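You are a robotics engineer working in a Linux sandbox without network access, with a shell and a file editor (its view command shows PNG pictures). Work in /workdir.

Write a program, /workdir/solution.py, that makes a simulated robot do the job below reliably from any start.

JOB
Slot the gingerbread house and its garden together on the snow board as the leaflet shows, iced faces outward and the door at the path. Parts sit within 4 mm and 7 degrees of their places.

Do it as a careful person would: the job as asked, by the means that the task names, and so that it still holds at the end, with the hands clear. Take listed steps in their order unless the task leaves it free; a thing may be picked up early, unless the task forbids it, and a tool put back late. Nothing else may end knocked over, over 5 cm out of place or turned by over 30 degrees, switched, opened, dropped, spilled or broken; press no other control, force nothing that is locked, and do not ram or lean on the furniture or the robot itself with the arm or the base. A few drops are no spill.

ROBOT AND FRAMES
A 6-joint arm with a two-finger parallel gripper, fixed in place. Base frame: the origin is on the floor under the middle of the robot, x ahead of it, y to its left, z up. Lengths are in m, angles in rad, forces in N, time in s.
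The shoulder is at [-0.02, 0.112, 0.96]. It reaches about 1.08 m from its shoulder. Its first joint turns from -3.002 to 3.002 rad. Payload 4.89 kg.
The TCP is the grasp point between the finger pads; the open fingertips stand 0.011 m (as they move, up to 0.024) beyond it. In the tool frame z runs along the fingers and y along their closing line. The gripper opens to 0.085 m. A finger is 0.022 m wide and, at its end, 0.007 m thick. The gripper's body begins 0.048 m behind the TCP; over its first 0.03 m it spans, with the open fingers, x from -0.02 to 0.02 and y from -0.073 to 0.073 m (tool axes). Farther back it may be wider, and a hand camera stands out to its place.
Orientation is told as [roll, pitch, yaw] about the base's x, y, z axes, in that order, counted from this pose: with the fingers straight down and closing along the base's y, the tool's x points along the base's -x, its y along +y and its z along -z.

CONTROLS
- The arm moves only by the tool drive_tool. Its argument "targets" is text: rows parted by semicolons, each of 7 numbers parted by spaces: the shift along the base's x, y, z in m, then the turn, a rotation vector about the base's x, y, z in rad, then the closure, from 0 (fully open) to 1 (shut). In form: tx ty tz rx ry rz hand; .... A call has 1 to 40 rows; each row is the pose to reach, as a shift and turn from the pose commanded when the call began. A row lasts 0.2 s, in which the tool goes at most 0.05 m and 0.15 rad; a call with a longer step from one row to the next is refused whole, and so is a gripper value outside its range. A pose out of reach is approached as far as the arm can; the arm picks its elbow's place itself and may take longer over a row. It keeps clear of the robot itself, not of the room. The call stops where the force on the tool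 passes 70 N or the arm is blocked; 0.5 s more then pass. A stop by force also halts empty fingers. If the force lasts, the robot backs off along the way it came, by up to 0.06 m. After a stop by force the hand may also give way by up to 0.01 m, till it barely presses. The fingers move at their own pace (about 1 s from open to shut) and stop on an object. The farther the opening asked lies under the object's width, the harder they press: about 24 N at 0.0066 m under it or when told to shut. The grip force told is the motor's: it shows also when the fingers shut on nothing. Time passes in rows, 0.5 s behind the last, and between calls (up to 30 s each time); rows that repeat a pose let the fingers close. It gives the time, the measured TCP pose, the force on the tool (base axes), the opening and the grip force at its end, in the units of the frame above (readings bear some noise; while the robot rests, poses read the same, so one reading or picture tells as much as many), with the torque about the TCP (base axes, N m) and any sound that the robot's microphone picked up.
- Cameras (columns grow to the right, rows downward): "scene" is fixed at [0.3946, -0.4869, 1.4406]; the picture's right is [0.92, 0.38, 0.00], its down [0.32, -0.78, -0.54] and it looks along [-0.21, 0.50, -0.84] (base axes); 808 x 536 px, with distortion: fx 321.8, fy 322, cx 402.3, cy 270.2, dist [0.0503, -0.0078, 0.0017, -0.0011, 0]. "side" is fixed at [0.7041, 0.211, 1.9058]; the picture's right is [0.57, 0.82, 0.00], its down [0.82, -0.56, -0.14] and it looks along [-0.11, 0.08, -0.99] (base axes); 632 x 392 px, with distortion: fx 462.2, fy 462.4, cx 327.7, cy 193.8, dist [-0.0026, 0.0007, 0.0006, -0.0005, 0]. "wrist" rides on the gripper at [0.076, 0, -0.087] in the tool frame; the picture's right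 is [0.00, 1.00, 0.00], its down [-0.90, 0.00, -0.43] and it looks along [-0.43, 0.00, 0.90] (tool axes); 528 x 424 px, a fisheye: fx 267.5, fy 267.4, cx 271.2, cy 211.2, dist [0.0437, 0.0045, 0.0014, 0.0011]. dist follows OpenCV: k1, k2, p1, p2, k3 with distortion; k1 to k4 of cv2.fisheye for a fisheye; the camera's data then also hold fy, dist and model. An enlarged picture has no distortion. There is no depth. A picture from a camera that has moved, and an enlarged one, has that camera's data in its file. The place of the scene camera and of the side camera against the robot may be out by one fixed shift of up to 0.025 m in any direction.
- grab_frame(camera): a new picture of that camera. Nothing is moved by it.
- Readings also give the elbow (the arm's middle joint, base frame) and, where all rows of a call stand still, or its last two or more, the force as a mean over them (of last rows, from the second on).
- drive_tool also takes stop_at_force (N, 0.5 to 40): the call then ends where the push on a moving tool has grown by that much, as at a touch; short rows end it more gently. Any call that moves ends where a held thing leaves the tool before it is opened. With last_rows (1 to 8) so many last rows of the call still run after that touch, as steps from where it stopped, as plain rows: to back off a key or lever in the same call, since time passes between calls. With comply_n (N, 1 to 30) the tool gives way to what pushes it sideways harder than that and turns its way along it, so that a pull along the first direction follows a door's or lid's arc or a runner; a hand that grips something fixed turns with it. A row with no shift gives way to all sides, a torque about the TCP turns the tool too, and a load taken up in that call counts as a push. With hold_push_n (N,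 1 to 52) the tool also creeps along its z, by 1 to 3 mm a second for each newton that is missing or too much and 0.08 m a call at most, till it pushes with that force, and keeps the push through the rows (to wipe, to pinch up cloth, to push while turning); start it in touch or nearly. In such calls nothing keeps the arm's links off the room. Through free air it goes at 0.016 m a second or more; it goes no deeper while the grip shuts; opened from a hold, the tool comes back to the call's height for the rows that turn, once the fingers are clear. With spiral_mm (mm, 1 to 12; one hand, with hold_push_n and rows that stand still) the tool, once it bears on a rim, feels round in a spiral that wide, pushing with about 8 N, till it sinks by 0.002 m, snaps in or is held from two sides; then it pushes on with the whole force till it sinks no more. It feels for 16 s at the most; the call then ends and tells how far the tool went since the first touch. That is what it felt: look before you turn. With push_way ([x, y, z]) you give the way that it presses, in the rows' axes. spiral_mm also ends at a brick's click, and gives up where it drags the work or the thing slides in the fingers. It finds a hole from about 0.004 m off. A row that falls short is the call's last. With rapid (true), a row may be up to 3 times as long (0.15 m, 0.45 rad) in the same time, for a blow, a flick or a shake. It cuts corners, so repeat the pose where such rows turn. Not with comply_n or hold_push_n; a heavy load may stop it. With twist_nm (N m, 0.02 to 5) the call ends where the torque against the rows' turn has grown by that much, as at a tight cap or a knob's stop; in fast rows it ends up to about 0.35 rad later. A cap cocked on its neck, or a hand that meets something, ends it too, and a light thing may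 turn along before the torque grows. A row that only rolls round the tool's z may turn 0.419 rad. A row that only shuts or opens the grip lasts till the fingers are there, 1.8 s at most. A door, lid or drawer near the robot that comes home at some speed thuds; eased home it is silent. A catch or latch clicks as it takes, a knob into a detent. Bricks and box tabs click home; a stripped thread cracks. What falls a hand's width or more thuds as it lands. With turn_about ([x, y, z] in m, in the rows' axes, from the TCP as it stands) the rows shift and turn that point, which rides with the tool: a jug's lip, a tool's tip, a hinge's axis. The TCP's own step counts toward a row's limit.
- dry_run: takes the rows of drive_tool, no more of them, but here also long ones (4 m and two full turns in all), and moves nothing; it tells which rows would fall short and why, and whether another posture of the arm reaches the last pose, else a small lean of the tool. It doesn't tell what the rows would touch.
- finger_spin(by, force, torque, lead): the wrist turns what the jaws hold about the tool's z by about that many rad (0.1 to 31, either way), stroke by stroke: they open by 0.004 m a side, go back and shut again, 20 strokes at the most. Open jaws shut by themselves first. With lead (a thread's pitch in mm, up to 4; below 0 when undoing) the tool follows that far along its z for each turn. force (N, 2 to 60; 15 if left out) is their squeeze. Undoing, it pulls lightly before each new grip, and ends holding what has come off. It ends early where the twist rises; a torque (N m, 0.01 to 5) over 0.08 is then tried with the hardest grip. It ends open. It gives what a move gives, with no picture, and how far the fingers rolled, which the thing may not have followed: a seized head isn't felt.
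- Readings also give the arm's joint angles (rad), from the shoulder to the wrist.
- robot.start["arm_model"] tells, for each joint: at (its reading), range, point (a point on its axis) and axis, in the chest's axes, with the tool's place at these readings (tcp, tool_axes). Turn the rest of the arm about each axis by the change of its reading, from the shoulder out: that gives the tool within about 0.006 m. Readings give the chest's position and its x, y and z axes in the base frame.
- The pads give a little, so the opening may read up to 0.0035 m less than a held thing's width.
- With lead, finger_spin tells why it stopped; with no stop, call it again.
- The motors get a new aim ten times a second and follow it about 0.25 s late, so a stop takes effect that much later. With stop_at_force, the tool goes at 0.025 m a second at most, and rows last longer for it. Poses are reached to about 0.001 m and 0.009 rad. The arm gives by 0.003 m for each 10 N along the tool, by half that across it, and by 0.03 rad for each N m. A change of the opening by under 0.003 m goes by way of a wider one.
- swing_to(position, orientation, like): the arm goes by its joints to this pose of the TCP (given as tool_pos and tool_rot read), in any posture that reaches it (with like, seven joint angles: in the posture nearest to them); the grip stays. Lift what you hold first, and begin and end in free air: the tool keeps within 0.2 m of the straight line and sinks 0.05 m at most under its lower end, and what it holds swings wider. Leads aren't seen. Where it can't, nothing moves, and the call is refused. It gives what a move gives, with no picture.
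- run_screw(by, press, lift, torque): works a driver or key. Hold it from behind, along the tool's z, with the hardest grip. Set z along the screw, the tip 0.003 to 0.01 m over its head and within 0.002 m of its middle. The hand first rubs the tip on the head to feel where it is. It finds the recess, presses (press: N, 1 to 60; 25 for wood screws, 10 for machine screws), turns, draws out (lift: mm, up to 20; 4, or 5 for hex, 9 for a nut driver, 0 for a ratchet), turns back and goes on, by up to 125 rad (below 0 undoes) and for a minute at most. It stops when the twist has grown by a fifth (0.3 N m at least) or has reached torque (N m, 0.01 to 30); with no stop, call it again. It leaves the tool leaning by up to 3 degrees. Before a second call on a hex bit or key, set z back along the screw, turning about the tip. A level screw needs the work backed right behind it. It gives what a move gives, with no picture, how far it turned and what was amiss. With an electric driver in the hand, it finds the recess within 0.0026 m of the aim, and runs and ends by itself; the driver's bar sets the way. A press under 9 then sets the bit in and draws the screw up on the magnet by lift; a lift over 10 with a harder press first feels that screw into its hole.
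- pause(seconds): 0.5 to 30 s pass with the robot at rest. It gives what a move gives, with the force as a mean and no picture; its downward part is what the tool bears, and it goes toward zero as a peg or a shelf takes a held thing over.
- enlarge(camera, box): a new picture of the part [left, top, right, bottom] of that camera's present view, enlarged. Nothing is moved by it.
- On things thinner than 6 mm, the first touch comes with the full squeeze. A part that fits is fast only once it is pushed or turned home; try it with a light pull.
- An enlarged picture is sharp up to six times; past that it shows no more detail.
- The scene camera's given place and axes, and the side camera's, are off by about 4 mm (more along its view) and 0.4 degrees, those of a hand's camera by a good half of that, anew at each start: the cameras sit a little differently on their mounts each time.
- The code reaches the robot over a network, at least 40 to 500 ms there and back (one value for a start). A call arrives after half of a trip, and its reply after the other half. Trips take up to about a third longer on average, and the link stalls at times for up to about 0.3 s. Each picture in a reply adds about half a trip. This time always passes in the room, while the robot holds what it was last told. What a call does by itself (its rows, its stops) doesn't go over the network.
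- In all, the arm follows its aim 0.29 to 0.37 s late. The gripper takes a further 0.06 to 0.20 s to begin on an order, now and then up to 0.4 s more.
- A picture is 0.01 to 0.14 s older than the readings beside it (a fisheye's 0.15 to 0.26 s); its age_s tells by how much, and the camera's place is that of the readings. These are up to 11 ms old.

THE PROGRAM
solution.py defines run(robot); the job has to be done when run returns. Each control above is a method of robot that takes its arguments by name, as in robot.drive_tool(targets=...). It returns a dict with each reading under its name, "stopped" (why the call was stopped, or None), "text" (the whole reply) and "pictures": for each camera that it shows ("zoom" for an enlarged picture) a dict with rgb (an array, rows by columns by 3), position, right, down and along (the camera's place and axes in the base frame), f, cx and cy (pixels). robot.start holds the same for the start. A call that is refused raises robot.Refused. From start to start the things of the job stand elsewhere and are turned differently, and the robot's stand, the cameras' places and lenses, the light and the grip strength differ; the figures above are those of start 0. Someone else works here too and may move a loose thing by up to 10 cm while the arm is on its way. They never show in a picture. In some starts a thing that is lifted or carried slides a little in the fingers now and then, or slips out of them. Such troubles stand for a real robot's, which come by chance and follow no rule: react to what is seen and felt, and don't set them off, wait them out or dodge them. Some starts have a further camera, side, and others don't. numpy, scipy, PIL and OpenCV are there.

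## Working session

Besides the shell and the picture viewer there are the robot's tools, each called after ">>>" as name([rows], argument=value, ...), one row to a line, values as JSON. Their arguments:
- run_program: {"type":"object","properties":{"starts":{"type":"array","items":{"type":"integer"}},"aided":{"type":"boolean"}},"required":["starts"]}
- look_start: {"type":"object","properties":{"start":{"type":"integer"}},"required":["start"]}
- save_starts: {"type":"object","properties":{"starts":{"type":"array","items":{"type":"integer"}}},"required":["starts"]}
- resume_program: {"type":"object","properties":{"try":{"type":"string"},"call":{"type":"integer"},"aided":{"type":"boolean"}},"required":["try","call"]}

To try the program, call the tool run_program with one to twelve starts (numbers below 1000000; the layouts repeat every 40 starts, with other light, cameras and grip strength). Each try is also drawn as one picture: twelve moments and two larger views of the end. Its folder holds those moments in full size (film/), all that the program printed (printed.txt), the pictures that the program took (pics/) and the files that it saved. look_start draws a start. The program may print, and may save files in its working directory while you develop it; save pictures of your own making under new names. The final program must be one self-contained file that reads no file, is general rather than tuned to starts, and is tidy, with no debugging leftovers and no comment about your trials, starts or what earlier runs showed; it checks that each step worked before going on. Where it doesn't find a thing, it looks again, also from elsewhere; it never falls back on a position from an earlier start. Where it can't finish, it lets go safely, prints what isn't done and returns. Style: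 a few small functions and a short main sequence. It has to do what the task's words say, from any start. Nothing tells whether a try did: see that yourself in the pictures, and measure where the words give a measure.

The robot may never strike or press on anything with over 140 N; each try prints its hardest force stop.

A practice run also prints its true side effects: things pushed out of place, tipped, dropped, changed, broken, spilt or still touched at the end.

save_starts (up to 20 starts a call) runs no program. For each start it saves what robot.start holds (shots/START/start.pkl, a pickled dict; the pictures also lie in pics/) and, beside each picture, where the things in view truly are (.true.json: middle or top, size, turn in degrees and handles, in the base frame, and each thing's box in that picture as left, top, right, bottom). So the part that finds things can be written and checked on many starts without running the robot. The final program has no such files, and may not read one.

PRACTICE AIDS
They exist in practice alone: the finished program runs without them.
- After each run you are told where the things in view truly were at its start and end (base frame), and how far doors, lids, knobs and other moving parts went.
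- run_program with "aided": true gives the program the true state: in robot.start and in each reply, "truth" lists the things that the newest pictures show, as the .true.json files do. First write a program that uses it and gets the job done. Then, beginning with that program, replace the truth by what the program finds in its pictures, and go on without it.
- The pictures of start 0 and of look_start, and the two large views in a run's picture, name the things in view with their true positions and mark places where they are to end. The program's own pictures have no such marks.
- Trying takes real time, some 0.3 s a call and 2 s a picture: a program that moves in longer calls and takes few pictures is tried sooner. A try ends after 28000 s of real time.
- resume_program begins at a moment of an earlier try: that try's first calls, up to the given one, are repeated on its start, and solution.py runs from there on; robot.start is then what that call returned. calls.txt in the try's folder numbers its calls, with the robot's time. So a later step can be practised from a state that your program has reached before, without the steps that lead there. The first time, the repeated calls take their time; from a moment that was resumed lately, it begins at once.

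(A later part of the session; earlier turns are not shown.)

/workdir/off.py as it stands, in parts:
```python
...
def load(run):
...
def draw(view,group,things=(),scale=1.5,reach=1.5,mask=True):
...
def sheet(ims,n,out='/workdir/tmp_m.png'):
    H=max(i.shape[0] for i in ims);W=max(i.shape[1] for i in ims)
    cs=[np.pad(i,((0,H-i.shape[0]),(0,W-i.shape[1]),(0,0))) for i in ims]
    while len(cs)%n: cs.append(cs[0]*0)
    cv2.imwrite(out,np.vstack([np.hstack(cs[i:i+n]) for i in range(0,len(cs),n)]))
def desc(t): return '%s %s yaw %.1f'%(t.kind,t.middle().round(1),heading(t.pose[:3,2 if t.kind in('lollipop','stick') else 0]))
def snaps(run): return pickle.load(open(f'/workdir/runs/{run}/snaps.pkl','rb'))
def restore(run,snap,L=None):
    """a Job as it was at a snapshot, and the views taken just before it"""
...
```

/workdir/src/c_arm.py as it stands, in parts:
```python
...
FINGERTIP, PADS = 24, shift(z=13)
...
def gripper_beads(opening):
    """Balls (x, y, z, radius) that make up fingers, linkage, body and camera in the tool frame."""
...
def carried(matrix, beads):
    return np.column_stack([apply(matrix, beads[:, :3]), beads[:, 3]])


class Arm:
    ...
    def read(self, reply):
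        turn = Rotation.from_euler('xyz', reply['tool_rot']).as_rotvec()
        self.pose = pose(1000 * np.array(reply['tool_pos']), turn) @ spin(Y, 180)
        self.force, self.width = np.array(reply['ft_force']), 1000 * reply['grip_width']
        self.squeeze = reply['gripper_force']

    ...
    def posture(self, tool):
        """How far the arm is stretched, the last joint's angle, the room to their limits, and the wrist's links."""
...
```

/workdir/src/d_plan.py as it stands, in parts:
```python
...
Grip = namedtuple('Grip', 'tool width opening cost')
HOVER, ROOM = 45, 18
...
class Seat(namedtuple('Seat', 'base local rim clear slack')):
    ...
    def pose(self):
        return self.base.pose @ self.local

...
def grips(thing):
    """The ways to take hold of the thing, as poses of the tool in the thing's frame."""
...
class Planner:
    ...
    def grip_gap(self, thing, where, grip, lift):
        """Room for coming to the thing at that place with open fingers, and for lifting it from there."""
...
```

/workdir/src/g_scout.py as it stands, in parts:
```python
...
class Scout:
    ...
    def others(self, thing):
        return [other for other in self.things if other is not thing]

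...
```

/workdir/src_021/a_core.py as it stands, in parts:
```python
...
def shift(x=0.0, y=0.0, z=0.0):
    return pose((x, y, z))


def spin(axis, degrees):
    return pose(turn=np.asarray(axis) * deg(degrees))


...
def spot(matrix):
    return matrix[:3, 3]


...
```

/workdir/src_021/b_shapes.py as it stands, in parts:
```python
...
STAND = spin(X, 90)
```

```bash
cd /workdir; cat > t39.py <<'E'
exec(open('off.py').read())
run='024_start55'
L=load(run); s=[s for s in snaps(run) if s['label'] in('lost',)][-1]
job,V=restore(run,s,L); t=job.things[-1]; P=job.planner
print(desc(t))
res=[]
for (x,y,way) in [(0,69,0),(25,69,0),(58,69,-45),(59,58,-90),(59,46,-90),(59,34,-90),(59,20,-90),(59,6,-135),(40,5,180),(20,5,180),(0,5,180)]:
  for side,lean,flip in product((1,-1),range(-75,76,15),(0,180)):
    tool = shift(side * x, y) @ spin(Z, side * way + lean) @ STAND @ spin(Z, flip) @ shift(z=12 - FINGERTIP)
    g=Grip(tool,7,19,0); T=t.pose@tool
    gap=P.grip_gap(t,t.pose,g,t.lift)
    if gap>-6:
        b=carried(T,gripper_beads(19))
        print(side*x,y,side*way+lean,flip,'%.1f'%gap,'lean %.0f'%np.degrees(np.arccos(-T[2,2])),'slack %.0f'%job.arm.posture(T).slack,[(o.kind,round(float(o.gap(b,5)),1)) for o in [job.table]+job.things if o.gap(b,5)<3])
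sheet([draw(v,[t],job.others(t),scale=500/v.rgb.shape[1]) for v in V[:1]],1)
run='024_start69'
L=load(run); s=snaps(run)[-1]
job,V=restore(run,s,L); t=[t for t in job.things if t.kind=='door gable'][0]; P=job.planner
r=[]
for g in grips(t):
    T=t.pose@g.tool; b=carried(T,gripper_beads(g.opening))
    r.append((min(job.arm.posture(e).slack for e in (T,pose(t.lift)@T,T@shift(z=-HOVER))),[round(job.arm.posture(e).span) for e in (T,pose(t.lift)@T,T@shift(z=-HOVER))],round(np.degrees(np.arccos(-T[2,2]))),g.width,spot(g.tool).round(),round(P.grip_gap(t,t.pose,g,t.lift),1),[(o.kind,round(float(o.gap(b,5)),1)) for o in [job.table]+job.things if o.gap(b,5)<1]))
for x in sorted(r,key=lambda x:-x[0])[:60:3]: print(round(x[0]),*x[1:])
E
python t39.py
```

```text
wall [797.5 495.5 779.3] yaw -96.4
59 58 -45 0 -5.9 lean 61 slack 21 [('door gable', -5.9)]
59 58 -45 180 -5.9 lean 61 slack 21 [('door gable', -5.9)]
59 46 -60 0 -5.1 lean 70 slack 9 [('board', -4.5), ('door gable', -5.1)]
59 46 -60 180 -5.1 lean 70 slack 9 [('door gable', -5.1)]
59 46 -45 0 -5.0 lean 61 slack 29 [('door gable', -5.0)]
59 46 -45 180 -5.0 lean 61 slack 29 [('door gable', -5.0)]
59 34 -60 180 -5.0 lean 70 slack 9 [('board', -5.0), ('rack', 0.5), ('door gable', 2.5)]
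59 34 -45 0 0.2 lean 61 slack 37 [('rack', 0.2), ('door gable', 0.6)]
59 34 -45 180 0.2 lean 61 slack 37 [('rack', 0.2), ('door gable', 0.6)]
116 [701, 693, 657] 75 48 [38. 18. 22.] -69.1 [('table', -46.7), ('rack', -16.1), ('fence', -23.6), ('forked fir', -18.2)]
99 [715, 707, 673] 90 16 [43. 87. 23.] -66.0 [('rack', -5.7), ('forked fir', 0.1)]
79 [738, 731, 698] 90 16 [-43.  87.  23.] -66.0 [('rack', -5.7), ('forked fir', 0.1)]
72 [738, 731, 698] 90 16 [-43.  87.  23.] -66.0 [('fence', -0.8), ('forked fir', -2.9)]
72 [715, 707, 673] 90 16 [43. 87. 23.] -66.0 [('fence', -0.8), ('forked fir', -2.9)]
51 [766, 756, 726] 90 48 [-38.  16.  18.] -136.9 [('table', -76.8), ('rack', -34.0), ('fence', -30.4), ('forked fir', -22.1)]
-2 [819, 808, 787] 105 48 [-38.  14.  22.] -197.8 [('table', -101.4), ('rack', -32.4), ('fence', -18.8), ('forked fir', -18.7)]
-14 [820, 809, 788] 105 48 [-38.  14.  21.] -inf [('table', -67.0), ('rack', -32.4), ('fence', -18.5), ('forked fir', -19.4)]
-16 [830, 832, 833] 30 7 [63. 48. -0.] -inf []
-17 [800, 789, 768] 105 48 [38. 14. 21.] -inf [('table', -67.0), ('rack', -32.4), ('fence', -18.5), ('forked fir', -19.4)]
-17 [831, 833, 834] 45 7 [-9. 94. -0.] -inf []
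-17 [830, 831, 834] 45 7 [65. 46. -0.] -inf []
-18 [745, 735, 704] 90 48 [38. 16. 19.] -inf [('table', -38.8), ('rack', -34.0), ('fence', -30.7), ('forked fir', -21.2)]
-18 [831, 832, 835] 60 7 [-7. 92. -0.] -inf []
-19 [832, 835, 836] 45 7 [  8. 106.  -0.] -inf []
-21 [834, 836, 838] 15 7 [60. 50. -0.] -inf []
-22 [834, 835, 839] 60 7 [27. 92. -0.] -inf []
-24 [837, 840, 841] 30 7 [-11.  96.  -0.] -inf []
-27 [838, 838, 844] 60 7 [67. 44. -0.] -inf []
-32 [843, 847, 849] 15 7 [20. 98. -0.] -inf []
```

View /workdir/tmp_m.png

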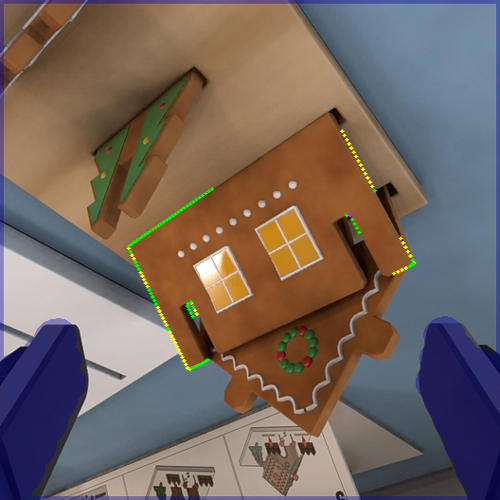

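```bash
cd /workdir; ls; wc -l src/*.py; cat build.sh; cat tr.sh
```

```text
build.sh
cal0.npy
dev.py
ed.py
geo.py
grid.py
lib0.py
mont.py
o1.txt
o2.txt
off.py
pics
probe1.py
probe2.py
probe3.py
probe4.py
runs
shots
show.py
sm.py
solution.py
src
src_018
src_021
start0
t1.py
t10.py
t11.py
t12.py
t13.py
t14.py
t15.py
t16.py
t17.py
t18.py
t19.py
t2.py
t20.py
t21.py
t22.py
t23.py
t24.py
t25.py
t26.py
t27.py
t28.py
t29.py
t3.py
t30.py
t31.py
t32.py
t33.py
t34.py
t35.py
t36.py
t37.py
t38.py
t39.py
t4.py
t5.py
t6.py
t7.py
t8.py
t9.py
tab.py
tmp_m.png
tmp_n.png
tr.sh
v1.py
v2.py
v3.py
   79 src/a_core.py
  231 src/b_shapes.py
  140 src/c_arm.py
  171 src/d_plan.py
  290 src/e_vision.py
  196 src/f_find.py
  233 src/g_scout.py
  412 src/h_job.py
 1752 total
#!/bin/bash
# build.sh [extra files]: concatenates the sources
cat src/*.py "$@" > solution.py && python -c "import ast;ast.parse(open('solution.py').read())" && wc -l solution.py
#!/bin/bash
# tr.sh run fromcall [lines]
awk -v c=$2 '{split($1,a,"["); if (a[2]+0>=c) print}' runs/$1/trace.txt | grep -v "track\|STOPPED row .*force on\|inspect False\|lower True" | sed 's/belief-true/bt/; s/  */ /g' | cut -c1-150 | awk '{k=$3 $4 $5; if (k!=p || $3!="travel") print; p=k}' | head -${3:-30}
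```

```bash
cd /workdir; cat src/a_core.py src/b_shapes.py
```

```text
"""Builds the gingerbread house and its garden in the order of the leaflet.

Lengths are in mm and poses are 4 x 4 matrices. Things are found by fitting the edges of their
shapes to pictures of the hand camera, which is first calibrated on the snow board.
"""
from collections import namedtuple
from contextlib import suppress
from functools import cache
from itertools import chain, islice, product

import cv2
import numpy as np
from scipy.linalg import block_diag
from scipy.ndimage import gaussian_filter, gaussian_filter1d
from scipy.spatial.transform import Rotation

X, Y, Z = np.eye(3)
deg = np.radians
inv = np.linalg.inv
norm = np.linalg.norm


class Trouble(Exception):
    """A step could not be done."""


# ---------------------------------------------------------------- poses

def pose(position=(0, 0, 0), turn=(0, 0, 0)):
    matrix = np.eye(4)
    matrix[:3, :3] = cv2.Rodrigues(np.array(turn, float))[0]
    matrix[:3, 3] = position
    return matrix


def frame(position, x_axis, z_axis):
    matrix = pose(position)
    z_axis = unit(z_axis)
    y_axis = unit(np.cross(z_axis, x_axis))
    matrix[:3, :3] = np.column_stack([np.cross(y_axis, z_axis), y_axis, z_axis])
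    return matrix


def shift(x=0.0, y=0.0, z=0.0):
    return pose((x, y, z))


def spin(axis, degrees):
    return pose(turn=np.asarray(axis) * deg(degrees))


def unit(vector):
    return np.asarray(vector, float) / (norm(vector, axis=-1, keepdims=True) + 1e-12)


def apply(matrix, points):
    return np.asarray(points, float) @ matrix[:3, :3].T + matrix[:3, 3]


def spot(matrix):
    return matrix[:3, 3]


def turn_of(matrix):
    return Rotation.from_matrix(matrix[:3, :3]).as_rotvec()


def heading(vector):
    return np.degrees(np.arctan2(vector[1], vector[0]))


def apart(a, b):
    """Distance and angle in degrees between two poses."""
    return norm(spot(a) - spot(b)), np.degrees(norm(turn_of(inv(a) @ b)))


def grid(*axes):
    return np.array(list(product(*axes)), float)


# ---------------------------------------------------------------- solids

def wound(ring, sense):
    ring = np.array(ring, float)
    return ring if sense * cv2.contourArea(np.float32(ring), True) > 0 else ring[::-1]


def box(x, y, width, height):
    return [(x + i * width / 2, y + j * height / 2) for i, j in ((-1, -1), (1, -1), (1, 1), (-1, 1))]


def circle(radius, corners=24):
    return radius * np.exp(2j * np.pi * np.arange(corners) / corners).view(float).reshape(-1, 2)


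def mirrored(half):
    return list(half) + [(-x, y) for x, y in half[::-1] if x]


def dotted(starts, ends, spacing):
    """Points spread over line segments, and the number of the segment for each."""
    counts = np.ceil(norm(ends - starts, axis=1) / spacing).astype(int)
    index = np.repeat(np.arange(len(starts)), counts)
    share = np.concatenate([(np.arange(count) + 0.5) / count for count in counts] + [[]])
    return starts[index] + share[:, None] * (ends - starts)[index], index


class Prism:
    """An outline with holes in the xy plane, drawn out along z."""

    def __init__(self, colour, outline, z_range, holes=()):
        rings = [wound(outline, 1)] + [wound(hole, -1) for hole in holes]
        self.colour = colour
        self.start = np.vstack(rings)
        self.run = np.vstack([np.roll(ring, -1, 0) - ring for ring in rings])
        self.normal = np.cross(np.pad(unit(self.run), ((0, 0), (0, 1))), Z)
        self.normal_before = np.cross(np.pad(unit(np.vstack([r - np.roll(r, 1, 0) for r in rings])),
                                             ((0, 0), (0, 1))), Z)
        self.low = np.append(self.start.min(0), z_range[0])
        self.high = np.append(self.start.max(0), z_range[1])
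        self.corners = np.array([(x, y, z) for x, y in rings[0] for z in z_range])

    def distance(self, points):
        """Distance from the surface, below 0 inside."""
        u, v = points[:, :1] - self.start[:, 0], points[:, 1:2] - self.start[:, 1]
        du, dv = self.run.T
        share = np.clip((u * du + v * dv) / (du * du + dv * dv), 0, 1)
        gap = np.hypot(u - share * du, v - share * dv).min(1)
        inside = (((v < 0) != (v < dv)) & ((u * dv - v * du) * dv < 0)).sum(1) % 2
        flat = np.where(inside, -gap, gap)
        tall = np.maximum(self.low[2] - points[:, 2], points[:, 2] - self.high[2])
        return np.where((flat > 0) & (tall > 0), np.hypot(flat, tall), np.maximum(flat, tall))

    def contour(self, eye, spacing):
        """Points and outward directions of the edges that stand against the background.

        White on white shows only as shade, so of board and table the rims of the top face are taken instead.
        """
        low = np.column_stack([self.start, np.full(len(self.start), self.low[2])])
        run, rise = np.pad(self.run, ((0, 0), (0, 1))), Z * (self.high[2] - self.low[2])
        facing = np.sum((eye - low) * self.normal, 1) > 0
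        facing_before = np.sum((eye - low) * self.normal_before, 1) > 0
        convex = np.cross(self.normal_before, self.normal)[:, 2] > 0
        starts, ends = np.vstack([low + rise, low, low]), np.vstack([low + rise + run, low + run, low + rise])
        outward = np.vstack([self.normal + Z, self.normal - Z, self.normal + self.normal_before])
        seen = np.concatenate([facing != (eye[2] > self.high[2]), facing != (eye[2] < self.low[2]),
                               (facing != facing_before) & convex])
        if self.colour in ('snow', 'table'):
            outward[:, 2], seen = 0, np.arange(len(seen)) < len(low)
        points, index = dotted(starts[seen], ends[seen], spacing)
        along, outward = unit(ends - starts)[seen][index], unit(outward)[seen][index]
        across = unit(np.cross(along, eye - points))
        return points, across * np.sign(np.sum(across * outward, 1))[:, None]

    def beads(self):
        """Balls (x, y, z, radius) that fill the solid out roughly."""
        size = self.high - self.low
        radius = size.min() / 2
        cells = grid(*[np.linspace(low + radius, high - radius, int(length / 7) + 1)
                       for low, high, length in zip(self.low, self.high, size)])
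        cells = cells[self.distance(cells) < -0.4 * radius]
        return np.column_stack([cells, np.full(len(cells), radius)])


class Ball:
    def __init__(self, colour, centre, radius):
        self.colour, self.centre, self.radius = colour, np.array(centre, float), radius
        self.low, self.high = self.centre - radius, self.centre + radius
        self.corners = grid(*zip(self.low, self.high))

    def distance(self, points):
        return norm(points - self.centre, axis=1) - self.radius

    def contour(self, eye, spacing):
        sight, sine = unit(eye - self.centre), self.radius / norm(eye - self.centre)
        radial = circle(1, int(7 * self.radius / spacing) + 1) @ frame(eye, (0.5, 0.7, 0.1), sight)[:3, :2].T
        outward = sight * sine + radial * np.sqrt(1 - sine ** 2)
        return self.centre + self.radius * outward, outward

    def beads(self):
        return np.array([[*self.centre, self.radius]])


class Scallops:
    """The lines of icing on a roof panel."""
    colour = 'icing'

    def __init__(self):
        rows, y = grid((-41.25, -25.1, 15.45, 31.6), np.arange(-57, 58, 3)).T
        sine, cosine = np.sin(y * np.pi / 20.17), np.cos(y * np.pi / 20.17)
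        smooth = abs(sine) > 0.3
        self.points = np.column_stack([rows + 10.9 * abs(sine), y, np.full(len(y), 7.3)])[smooth]
        self.along = (Y + np.outer(1.7 * np.sign(sine) * cosine, X))[smooth]

    def contour(self, eye, spacing):
        across = unit(np.cross(self.along, eye - self.points))
        return np.vstack([self.points + 0.9 * across, self.points - 0.9 * across]), np.vstack([across, -across])


class Thing:
    """Solids that move together, where they are believed to be, and the board or rack that they stand in."""

    def __init__(self, kind, where, base=None):
        self.kind, self.pose, self.base = kind, where, base
        self.solids, self.lift = SHAPES[kind], 26 * Z

    def middle(self):
        return apply(self.pose, (self.solids[0].low + self.solids[0].high) / 2)

    def radius(self):
        return norm(self.solids[0].high - self.solids[0].low) / 2

    def beads(self):
        return np.vstack([solid.beads() for solid in self.solids])

    def distance(self, points, enough):
        """How far the points are from the surface, counted up to what is enough."""
        points, distance = apply(inv(self.pose), points), np.zeros(len(points)) + enough
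        for solid in self.solids:
            near = np.maximum(solid.low - points, points - solid.high).max(1) < distance
            if near.any():
                distance[near] = np.minimum(distance[near], solid.distance(points[near]))
        return distance

    def gap(self, beads, enough):
        """The smallest gap to the balls (x, y, z, radius), counted up to what is enough."""
        return np.min(self.distance(beads[:, :3], enough + beads[:, 3]) - beads[:, 3])

    def crossings(self, starts, ends):
        """Each solid's colour, and the share of the way from the starts to the ends at which it is met, or inf."""
        starts, ends = np.broadcast_arrays(apply(inv(self.pose), starts), apply(inv(self.pose), ends))
        ray = ends - starts + 1e-9
        for solid in self.solids:
            limits = np.stack([(solid.low - starts) / ray, (solid.high - starts) / ray])
            enter, leave = np.maximum(limits.min(0).max(1), 0), np.minimum(limits.max(0).min(1), 1)
            near, met = leave > enter, np.full(len(ray), np.inf)
            if near.any():
                steps = enter[near, None] + (leave - enter)[near, None] * np.linspace(0.03, 0.97, 16)
                probes = starts[near, None] + steps[..., None] * ray[near, None]
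                met[near] = np.where(solid.distance(probes.reshape(-1, 3)).reshape(-1, 16) < -0.02, steps, np.inf).min(1)
            yield solid.colour, met

    def hides(self, points, eye):
        return np.isfinite([met for _, met in self.crossings(points, eye)]).any(0)

    def outline(self, eye, things):
        """Colour, points and outward directions of each contour, where the eye sees it against another colour."""
        spacing, things = np.clip(self.radius() / 35, 1, 4), {self, *things}
        for solid in self.solids + ([SCALLOPS] if self.kind == 'roof' else []):
            points, outward = solid.contour(apply(inv(self.pose), eye), spacing)
            points, outward = apply(self.pose, points), outward @ self.pose[:3, :3].T
            shown = np.ones(len(points), bool)
            for thing in things:
                shown[shown] = ~thing.hides((points + 0.15 * outward)[shown], eye)
            if solid.colour in LOOK_ALIKES:
                beside = eye + 2000 * unit((points + 1.5 * outward)[shown] - eye)
                colours, met = zip((None, np.ones(len(beside))), *chain(*[t.crossings(eye, beside) for t in things]))
                shown[shown] = ~np.isin(colours, LOOK_ALIKES[solid.colour])[np.argmin(met, 0)]
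            yield solid.colour, points[shown], outward[shown]


# ---------------------------------------------------------------- the kit

def plate(half_outline, holes=()):
    """A biscuit with its bottom edge along x, y up and its iced face toward z."""
    return [Prism('biscuit', mirrored(half_outline), (-3.5, 3.5), holes)]


def slot(x, end, depth):
    """A chamfered slot in an edge that runs toward +x (depth above 0) or toward -x."""
    way = np.sign(depth)
    return [(x + way * across, end + way * deep) for across, deep in
            ((-6.1, 0), (-4.1, 2), (-4.1, abs(depth)), (4.1, abs(depth)), (4.1, 2), (6.1, 0))]


GABLE_SIDE = slot(42, 0, 33) + [(62, 0), (62, 50), (39.6, 72.4), (44.2, 77), (45.6, 82.7), (38.5, 89.8),
                                (32.9, 88.3), (28.3, 83.7), (0, 112)]
FENCE_GROOVES, HOLES, FIR_GROOVE, HOUSE = [(-97, -82), (53, -82)], [(-48, -82), (4, -82)], (97, -10), (-22, 34)
RACK_ROWS = {'fence': -75, 'fir': -25, 'wall': 25, 'gable': 75}
THICK, SUNK = 16, 11
SHAPES = {
    'table': [Prism('table', box(0, 800, 2400, 1600), (-700, 0))],
    'stand': [Prism('steel', box(-40, -42, 290, 350), (-900, -160)), Prism('steel', circle(80, 8), (-160, 80))],
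    'board': [Prism('snow', box(0, 0, 274, 215), (-THICK, 0),
                    [box(HOUSE[0] + x, HOUSE[1], 8, 130) for x in (-42, 42)]
                    + [box(*at, 62, 8) for at in FENCE_GROOVES + [FIR_GROOVE]] + [box(*at, 5, 5) for at in HOLES])],
    'rack': [Prism('wood', box(0, 0, 150, 190), (-THICK, 0))],
    'leaflet': [Prism('paper', [(-97, 0), (97, 0), (97, 265)], (-210, 210))],
    'rest': [Prism('wood', box(0, 0, 88, 28), (0, 4))]
    + [Prism('wood', box(x, y, 8, 7), (4, 14)) for x, y in grid((-40, 40), (-10.5, 10.5))],
    'wall': plate([(64, 0), (64, 74)] + slot(47.2, 74, -31.4)),
    'window gable': plate(GABLE_SIDE),
    'door gable': plate([(0, 44), (7, 42), (12, 37), (14, 30), (14, 0)] + GABLE_SIDE),
    'forked fir': plate([(30, 0), (30, 17), (19.2, 37), (24.8, 37), (13.7, 58), (18.9, 58), (7.8, 77)]
                        + slot(0, 77, -33.8)[:3]),
    'pointed fir': plate(slot(0, 0, 33.6)[3:] + [(30, 0), (30, 5.5), (19.2, 26), (24.8, 26), (13.7, 47), (18.9, 47),
                                                 (0, 80)]),
    'fence': plate([(30, 0), (30, 37), (22.5, 45), (15, 37), (15, 31), (7.5, 31), (7.5, 37), (0, 45)]),
    'roof': [Prism('biscuit', box(0, 0, 96, 128), (0, 7), [box(0, y, 18, 9.6) for y in (-47.2, 47.2)]),
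             Prism('red', circle(8.5), (7, 15.5)), Ball('red', (0, 0, 15.5), 8.5)],
    'stick': [Prism('striped', circle(6), (-55, 55))],
    'lollipop': [Ball('red', (0, 0, 0), 9), Prism('white', circle(2, 12), (-44.3, -8.5)),
                 Ball('white', (0, 0, -45.3), 1.2)],
}
SHAPES.update(panel=SHAPES['roof'][:1], ball=SHAPES['lollipop'][:1])
SCALLOPS = Scallops()
LOOK_ALIKES = {'biscuit': ['biscuit'], 'wood': ['wood', 'biscuit'], 'red': ['red'], 'white': ['snow', 'paper'],
               'striped': ['snow', 'paper']}
STAND = spin(X, 90)
```

```bash
cd /workdir; cat src/c_arm.py src/d_plan.py
```

```text
# ---------------------------------------------------------------- the arm

UPPER_ARM, FOREARM, SIDE_STEP, WRIST_LINK, HAND_LENGTH = 425, 392, 134, 100, 242
NEAREST, ROLL_LIMIT, BEND_LIMIT = 250, 171, 269
FINGERTIP, PADS = 24, shift(z=13)
Posture = namedtuple('Posture', 'span roll slack beads')


def fingertip(opening):
    """How far the fingers' ends stand beyond the TCP."""
    return FINGERTIP - 13 * (max(opening - 10, 0) / 75) ** 2


@cache
def gripper_beads(opening):
    """Balls (x, y, z, radius) that make up fingers, linkage, body and camera in the tool frame."""
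    inner, tip = opening / 2, fingertip(opening)
    side = np.vstack([
        grid((-7, 0, 7), [inner + 4], tip - np.arange(4, 38, 6.5), [4]),
        grid((-3, 3), [inner + 8], tip - np.arange(14, 38, 7), [6]),
        grid((-7, 7), [inner + 12], [tip - 46], [12]), grid((-6, 6), [inner + 22], [tip - 54], [13]),
        grid((-6, 6), [0.7 * inner + 30], [tip - 68], [15]), grid((-5, 5), [0.3 * inner + 46], [-68], [16]),
        grid((-5, 5), (12, 32), [-68], [17])])
    body = np.vstack([grid([0], [0], np.arange(-100, -190, -25), [39]), grid([-43], (-12, 12), (-95, -108), [17]),
                      grid((52, 80), (-10, 10), [-99], [18])])
    return np.vstack([side, side * (1, -1, 1, 1), body])


FINGER_SWEEP = np.vstack([gripper_beads(opening) for opening in (19, 52, 85)])


def carried(matrix, beads):
    return np.column_stack([apply(matrix, beads[:, :3]), beads[:, 3]])


class Arm:
    """The robot's calls in terms of poses, and the geometry of its joints."""

    def __init__(self, robot):
        self.robot = robot
        self.shoulder = 1000 * np.add(robot.start['chest position'], robot.start['arm_model']['point'][0])
        self.read(robot.start)
        self.aim, self.opening, self.camera, self.camera_readings = self.pose, self.width, None, []

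    def read(self, reply):
        turn = Rotation.from_euler('xyz', reply['tool_rot']).as_rotvec()
        self.pose = pose(1000 * np.array(reply['tool_pos']), turn) @ spin(Y, 180)
        self.force, self.width = np.array(reply['ft_force']), 1000 * reply['grip_width']
        self.squeeze = reply['gripper_force']

    def read_camera(self, told):
        """Refines where the hand camera sits in the tool frame, from one more of its told places."""
        self.camera_readings.append(inv(self.pose) @ told)
        mean = np.mean(self.camera_readings, 0)
        self.camera = frame(spot(mean), mean[:3, 0], mean[:3, 2])

    def posture(self, tool):
        """How far the arm is stretched, the last joint's angle, the room to their limits, and the wrist's links."""
        along = tool[:3, 2]
        wrist = spot(tool) - HAND_LENGTH * along
        x, y, _ = wrist - self.shoulder
        swing = np.arctan2(y, x) - np.arcsin(min(SIDE_STEP / np.hypot(x, y), 1))
        side = np.array([-np.sin(swing), np.cos(swing), 0])
        ahead = unit(np.cross(along, side))
        knuckle = wrist - WRIST_LINK * ahead
        reach, outward = knuckle - SIDE_STEP * side - self.shoulder, np.cross(side, Z)
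        span = norm(reach)
        bend = (heading((reach[2], reach @ outward)) + heading((ahead @ outward, ahead[2]))
                + np.degrees(np.arccos(np.clip((span ** 2 + FOREARM ** 2 - UPPER_ARM ** 2) / (2 * span * FOREARM), -1, 1))))
        roll = heading((-ahead @ tool[:3, 0], np.cross(tool[:3, 0], ahead) @ along))
        slack = min(UPPER_ARM + FOREARM - span, span - NEAREST, 2 * (ROLL_LIMIT - abs(roll)),
                    3 * (BEND_LIMIT - bend), 300 * (0.95 - along @ side), 300 * (0.82 + along @ side))
        links = [wrist, knuckle, knuckle - 65 * side, knuckle - SIDE_STEP * side]
        return Posture(span, roll, slack, np.column_stack([links, np.full(4, 58)]))

    def beads(self, tool):
        """Balls that make up the whole arm at that pose."""
        wrist = self.posture(tool).beads
        side, reach = unit(wrist[1, :3] - wrist[3, :3]), wrist[3, :3] - self.shoulder
        ahead = (UPPER_ARM ** 2 - FOREARM ** 2 + reach @ reach) / (2 * norm(reach))
        rise = np.sqrt(max(UPPER_ARM ** 2 - ahead ** 2, 0))
        elbow = self.shoulder + ahead * unit(reach) + rise * unit(np.cross(reach, side))
        links = np.vstack([np.linspace(self.shoulder, elbow, 9) + SIDE_STEP * side, np.linspace(elbow, wrist[3, :3], 9)])
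        return np.vstack([carried(tool, gripper_beads(self.width)), wrist, np.column_stack([links, np.full(18, 58)])])

    def rolled(self, position, along, roll):
        """The pose with the fingers pointing that way and the last joint at that angle."""
        tool = frame(position, (0.6, 0.8, 0.1), along)
        return tool @ spin(Z, roll - self.posture(tool).roll)

    def glide(self, a, b, step=45, turn_step=7):
        """Poses on a straight way from a to b that keeps the last joint within its range."""
        rolls = self.posture(a).roll, self.posture(b).roll
        count = int(max(1, np.ceil(apart(a, b)[0] / step), np.ceil(apart(a, b)[1] / turn_step)))
        while True:
            blends = [(a + share * (b - a), np.interp(share, (0, 1), rolls)) for share in np.arange(1, count + 1) / count]
            poses = [self.rolled(spot(blend), blend[:3, 2], roll) for blend, roll in blends]
            if max(apart(p, q)[1] for p, q in zip([a] + poses, poses)) <= turn_step + 0.1 or count > 300:
                return poses
            count += 1 + count // 10

    def drive(self, poses, **options):
        """Goes through the poses, one row each; tells whether it got through without a stop."""
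        while poses:
            turns = [turn_of(target @ inv(self.aim)) for target in poses[:40]]
            count = next((i for i, turn in enumerate(turns) if norm(turn) > 2), len(turns))
            closure = np.clip(1 - self.opening / 85, 0, 1)
            rows = [' '.join('%.5f' % value for value in (*(spot(target) - spot(self.aim)) / 1000, *turn, closure))
                    for target, turn in zip(poses[:count], turns)]
            reply = self.robot.drive_tool(targets='; '.join(rows), **options)
            self.read(reply)
            self.aim, poses = poses[count - 1], poses[count:]
            if reply['stopped'] or np.greater(apart(self.pose, self.aim), (15, 5)).any():
                self.aim = self.pose
                return False
        return True

    def move(self, *targets, step=45, **options):
        poses = [self.aim]
        for target in targets:
            poses += self.glide(poses[-1], target, step) + [target] * 2
        return self.drive(poses[1:-1], **options)

    def settle(self, target, point=(0, 0, 0), within=0.6):
        """Nudges the tool till the point, given in the tool frame, is where the target pose has it."""
        for _ in range(4):
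            miss = apply(target, point) - apply(self.pose, point)
            twist = turn_of(target @ inv(self.pose))
            twist[abs(twist) < 0.006] = 0
            if norm(miss) < within and not twist.any():
                break
            pivot = pose(apply(target, point))
            self.aim = pivot @ pose(-0.8 * miss, -0.7 * twist) @ inv(pivot) @ target
            self.move(target)

    def open_to(self, opening):
        self.opening = opening
        self.drive([self.aim] * 2)


# ---------------------------------------------------------------- planning

Grip = namedtuple('Grip', 'tool width opening cost')
HOVER, ROOM = 45, 18
GABLE_HOLDS, GABLE_TAB = [(0, 98, 0), (17, 86, 0), (57, 38, -75)], (42.8, 86.9, -45, 16, [0])
FACE_HOLDS = {'wall': [(0, 69, 0), (25, 69, 0), (59, 34, -90)], 'window gable': GABLE_HOLDS, 'door gable': GABLE_HOLDS,
              'fence': [(0, 41, 0), (25, 30, -45)]}
EDGE_HOLDS = {'wall': [(0, 37, 90, 74, (0, 15, 30)), (20, 37, 90, 74, (0, 15, 30))], 'window gable': [GABLE_TAB],
              'door gable': [GABLE_TAB, (38, 16, 0, 48, (0, 15))], 'fence': [(0, 26, 0, 60, (0, 30, 45, 60))],
              'forked fir': [(0, 58, 0, 38, (30, 45, 60))], 'pointed fir': [(0, 47, 0, 38, (30, 45, 60))]}
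PAD_MIDDLE = {0: 11, 15: 7, 30: 2.5, 45: 0, 60: -2}  # by lean: from a pad's lowest corner to where it bears on an edge


class Seat(namedtuple('Seat', 'base local rim clear slack')):
    """A place for a thing on its base: it comes in from the height clear, and is guided from the height rim on."""

    @property
    def pose(self):
        return self.base.pose @ self.local

    @property
    def up(self):
        return self.pose[:3, 2] if 0.5 < self.local[2, 2] < 0.9 else Z

    @property
    def lift(self):
        return self.up * (self.clear + 14)


def face_grips(kind):
    """Grips on both faces of a plate, with the fingers in its plane."""
    for (x, y, way), side, lean, flip in product(FACE_HOLDS.get(kind, []), (1, -1), range(-60, 61, 15), (0, 180)):
        if x or (side > 0 and abs(lean) < 50):
            tool = shift(side * x, y) @ spin(Z, side * way + lean) @ STAND @ spin(Z, flip) @ shift(z=12 - FINGERTIP)
            yield Grip(tool, 7, 19, (abs(lean) + abs(way) + x) / 10)


def edge_grips(kind):
    """Grips across a plate by two of its edges, with fingertips that stay clear of what it lies on."""
    for (x, y, way, width, leans), side, face in product(EDGE_HOLDS[kind], (1, -1), (0, 180)):
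        for lean, sense, depth, flip in product(leans, (1, -1), (2.3, 1.3), (0, 180)):
            if (x or side > 0) and (lean or sense > 0):
                corner = shift(side * x, y) @ spin(Z, side * way + 90) @ spin(Y, face) \
                    @ shift(sense * PAD_MIDDLE[lean], 0, -depth)
                tool = corner @ spin(Y, 180 + sense * lean) @ shift(11 * sense, 0, -fingertip(width)) @ spin(Z, flip)
                yield Grip(tool, width, width + 10, 25 + x / 10 - 2 * depth)


def round_grips(centre, width, floor, leans):
    """Grips from all sides on something round whose centre is that high over its floor, in upright axes."""
    for lean, way, yaw, aside in product(leans, (1, -1), range(0, 360, 15), (0, 5, -5)):
        sine, cosine = np.sin(deg(lean)), np.cos(deg(lean))
        depth = min((floor - 5.5 + 4 * cosine - (7 - aside) * sine) / cosine, 9) if lean else floor - 1.5
        if depth > 4 and (lean or way > 0):
            tool = spin(Z, yaw) @ spin(Y, 180 + way * lean) @ shift(way * aside, 0, depth - FINGERTIP)
            yield Grip(pose(centre) @ tool, width, width + 10, (lean / 20) ** 2 + abs(aside) / 10 + (9 - depth) / 3)


def grips(thing):
    """The ways to take hold of the thing, as poses of the tool in the thing's frame."""
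    if thing.kind == 'roof':
        return list(round_grips((0, 0, 15.5), 18, 8.5, (0, 12, 22, 30, 38, 45)))
    if thing.kind == 'stick':
        return [Grip(shift(z=aside) @ spin(Y, way) @ STAND @ spin(Y, lean) @ shift(z=3 - FINGERTIP), 12, 22,
                     abs(lean) + abs(aside)) for way, lean, aside in product((90, -90), (0, -8, 8), (0, -20, 20))]
    if thing.kind == 'lollipop':
        upright = inv(thing.pose) @ pose(spot(thing.pose)) @ spin(Z, heading(thing.pose[:3, 2]))
        return [grip._replace(tool=upright @ grip.tool) for grip in round_grips((0, 0, 0), 18, 9, (0, 15, 28, 38, 46))]
    if 'fir' in thing.kind:
        return [Grip(shift(*EDGE_HOLDS[thing.kind][0][:2]) @ STAND @ spin(Z, way) @ spin(Y, lean)
                     @ shift(z=9 - min(abs(lean), 20) / 8 - fingertip(38)), 38, 48, abs(lean) / 3.5)
                for way in (90, -90) for lean in range(-60, 61, 10)] + list(edge_grips(thing.kind))
    return [*face_grips(thing.kind), *edge_grips(thing.kind)]


class Planner:
    """Chooses grips and ways that are within reach and clear of the known things."""

    def __init__(self, arm):
        self.arm, self.things, self.barred = arm, [], []
        self.table, self.stand = Thing('table', shift(z=740) @ spin(Z, -90)), Thing('stand', pose(arm.shoulder))

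    @property
    def level(self):
        return self.table.pose[2, 3]

    def gap(self, tools, hand, spare=None, enough=ROOM):
        """The smallest gap that the wrist and the hand (balls in the tool frame) keep over these poses."""
        postures = [self.arm.posture(tool) for tool in tools]
        if min(posture.slack for posture in postures) < -3:
            return -np.inf
        beads = np.vstack([carried(tool, hand) for tool in tools] + [posture.beads for posture in postures])
        for thing in (self.table, self.stand, *self.things):
            if thing is not spare and enough > -5:
                enough = thing.gap(beads, enough)
        return enough

    def raised(self, tool, height=0):
        """The pose at that height at least, moved toward or from the shoulder as far as reach demands."""
        tool = shift(z=max(height - tool[2, 3], 0)) @ tool
        inward = unit((self.arm.shoulder - spot(tool)) * (1, 1, 0))
        for _ in range(40):
            span = self.arm.posture(tool).span
            excess = span - np.clip(span, NEAREST + 8, UPPER_ARM + FOREARM - 4)
            if not excess:
                break
            tool = pose(inward * (excess + 4 * np.sign(excess))) @ tool
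        return tool

    def way(self, a, b, hand, spare):
        """Waypoints from a to b, no higher than needed and with the tool upright between them if need be; or None."""
        first, last = (self.gap([end], hand, spare) - 1.5 for end in (a, b))
        heights = np.arange(min(a[2, 3], b[2, 3]), max(a[2, 3], b[2, 3], self.level + 330) + 31, 30)
        for upright, height in product((False, True), heights):
            stops = [a, self.raised(a, height), self.raised(b, height), b]
            if upright:
                stops[2:2] = [self.raised(self.arm.rolled(spot(p), -Z, self.arm.posture(p).roll)) for p in stops[1:3]]
            needs = [first, *[ROOM] * (len(stops) - 3), max(last, -5)]
            if all(self.gap(self.arm.glide(p, q, 12), hand, spare) >= need for p, q, need in zip(stops, stops[1:], needs)):
                return [q for p, q in zip(stops, stops[1:-1]) if max(apart(p, q)) > 0.01 < max(apart(q, b))] + [b]
        return self.roam((a, b), (min(first, 3), min(last, 3)), hand, spare) if last > -5 else None

    def roam(self, ends, end_gaps, hand, spare):
        """A way out of tight places, found by growing random branches from both ends till they meet; or None."""
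        def free(p, q):
            return all(self.gap([tool], hand, spare) >= min(
                ROOM / 2, *[gap + 0.06 * apart(tool, end)[0] for end, gap in zip(ends, end_gaps)])
                for tool in self.arm.glide(p, q, 8))

        chance, trees = np.random.default_rng(0), [[[end]] for end in ends]
        for side in (0, 1) * 300:
            branch = trees[side][chance.integers(len(trees[side]))]
            tip = self.arm.rolled(chance.normal(spot(branch[-1]) + 40 * Z, 45), chance.normal(branch[-1][:3, 2], 0.2),
                                  chance.normal(0.9 * self.arm.posture(branch[-1]).roll, 20))
            if free(branch[-1], tip):
                trees[side].append(branch + [tip])
                other = min(trees[1 - side], key=lambda other: np.dot(apart(other[-1], tip), (1, 3)))
                if free(tip, other[-1]):
                    return (branch + [tip] + other[::-1])[::-1 if side else 1][1:]
        return None

    def grip_gap(self, thing, where, grip, lift):
        """Room for coming to the thing at that place with open fingers, and for lifting it from there."""
        tool, hand = where @ grip.tool, gripper_beads(grip.opening)
        gap = self.gap([tool], hand, thing, 5) if all(max(apart(tool, bar)) > 12 for bar in self.barred) else -np.inf
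        if gap > 0:
            gap = min(self.gap([tool @ shift(z=-back) for back in (8, 20, HOVER)], hand, thing, gap),
                      self.gap([pose(lift * share) @ tool for share in (0.5, 1)], gripper_beads(grip.width), thing, gap),
                      Thing(thing.kind, where).gap(carried(tool, hand), 5) + 2.5,
                      *[self.arm.posture(end).slack / 7 for end in (tool, pose(lift) @ tool)])
        return gap

    def picks(self, thing, choices):
        """Those of the grips that have room where the thing is now; tight ones cost more."""
        gaps = [self.grip_gap(thing, thing.pose, grip, thing.lift) for grip in choices]
        return [grip._replace(cost=grip.cost + max(4 - gap, 0)) for grip, gap in zip(choices, gaps) if gap > 0.5]

    def transfer(self, thing, picks, seats, least=0.5):
        """The best pair of one of the grips and one of the seats that leaves that gap at least, or None."""
        options, best = [], (np.inf, None)
        for grip, seat in product(picks, seats):
            tools = self.arm.aim, thing.pose @ grip.tool, seat.pose @ grip.tool
            if tools[2][2, 2] < -0.45 or least < 0:
                effort = sum(3 - np.sum(p[:3, :3] * q[:3, :3]) for p, q in zip(tools, tools[1:])) / 8
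                options.append((grip.cost + effort - 4 * tools[2][2, 2] ** 2, grip, seat))
        for cost, grip, seat in sorted(options, key=lambda option: option[0])[:600]:
            gap = self.grip_gap(thing, seat.pose, grip, seat.lift) if cost < best[0] else least
            if gap > least and cost + max(4 - gap, 0) < best[0]:
                best = cost + max(4 - gap, 0), (grip, seat)
        return best[1]
```

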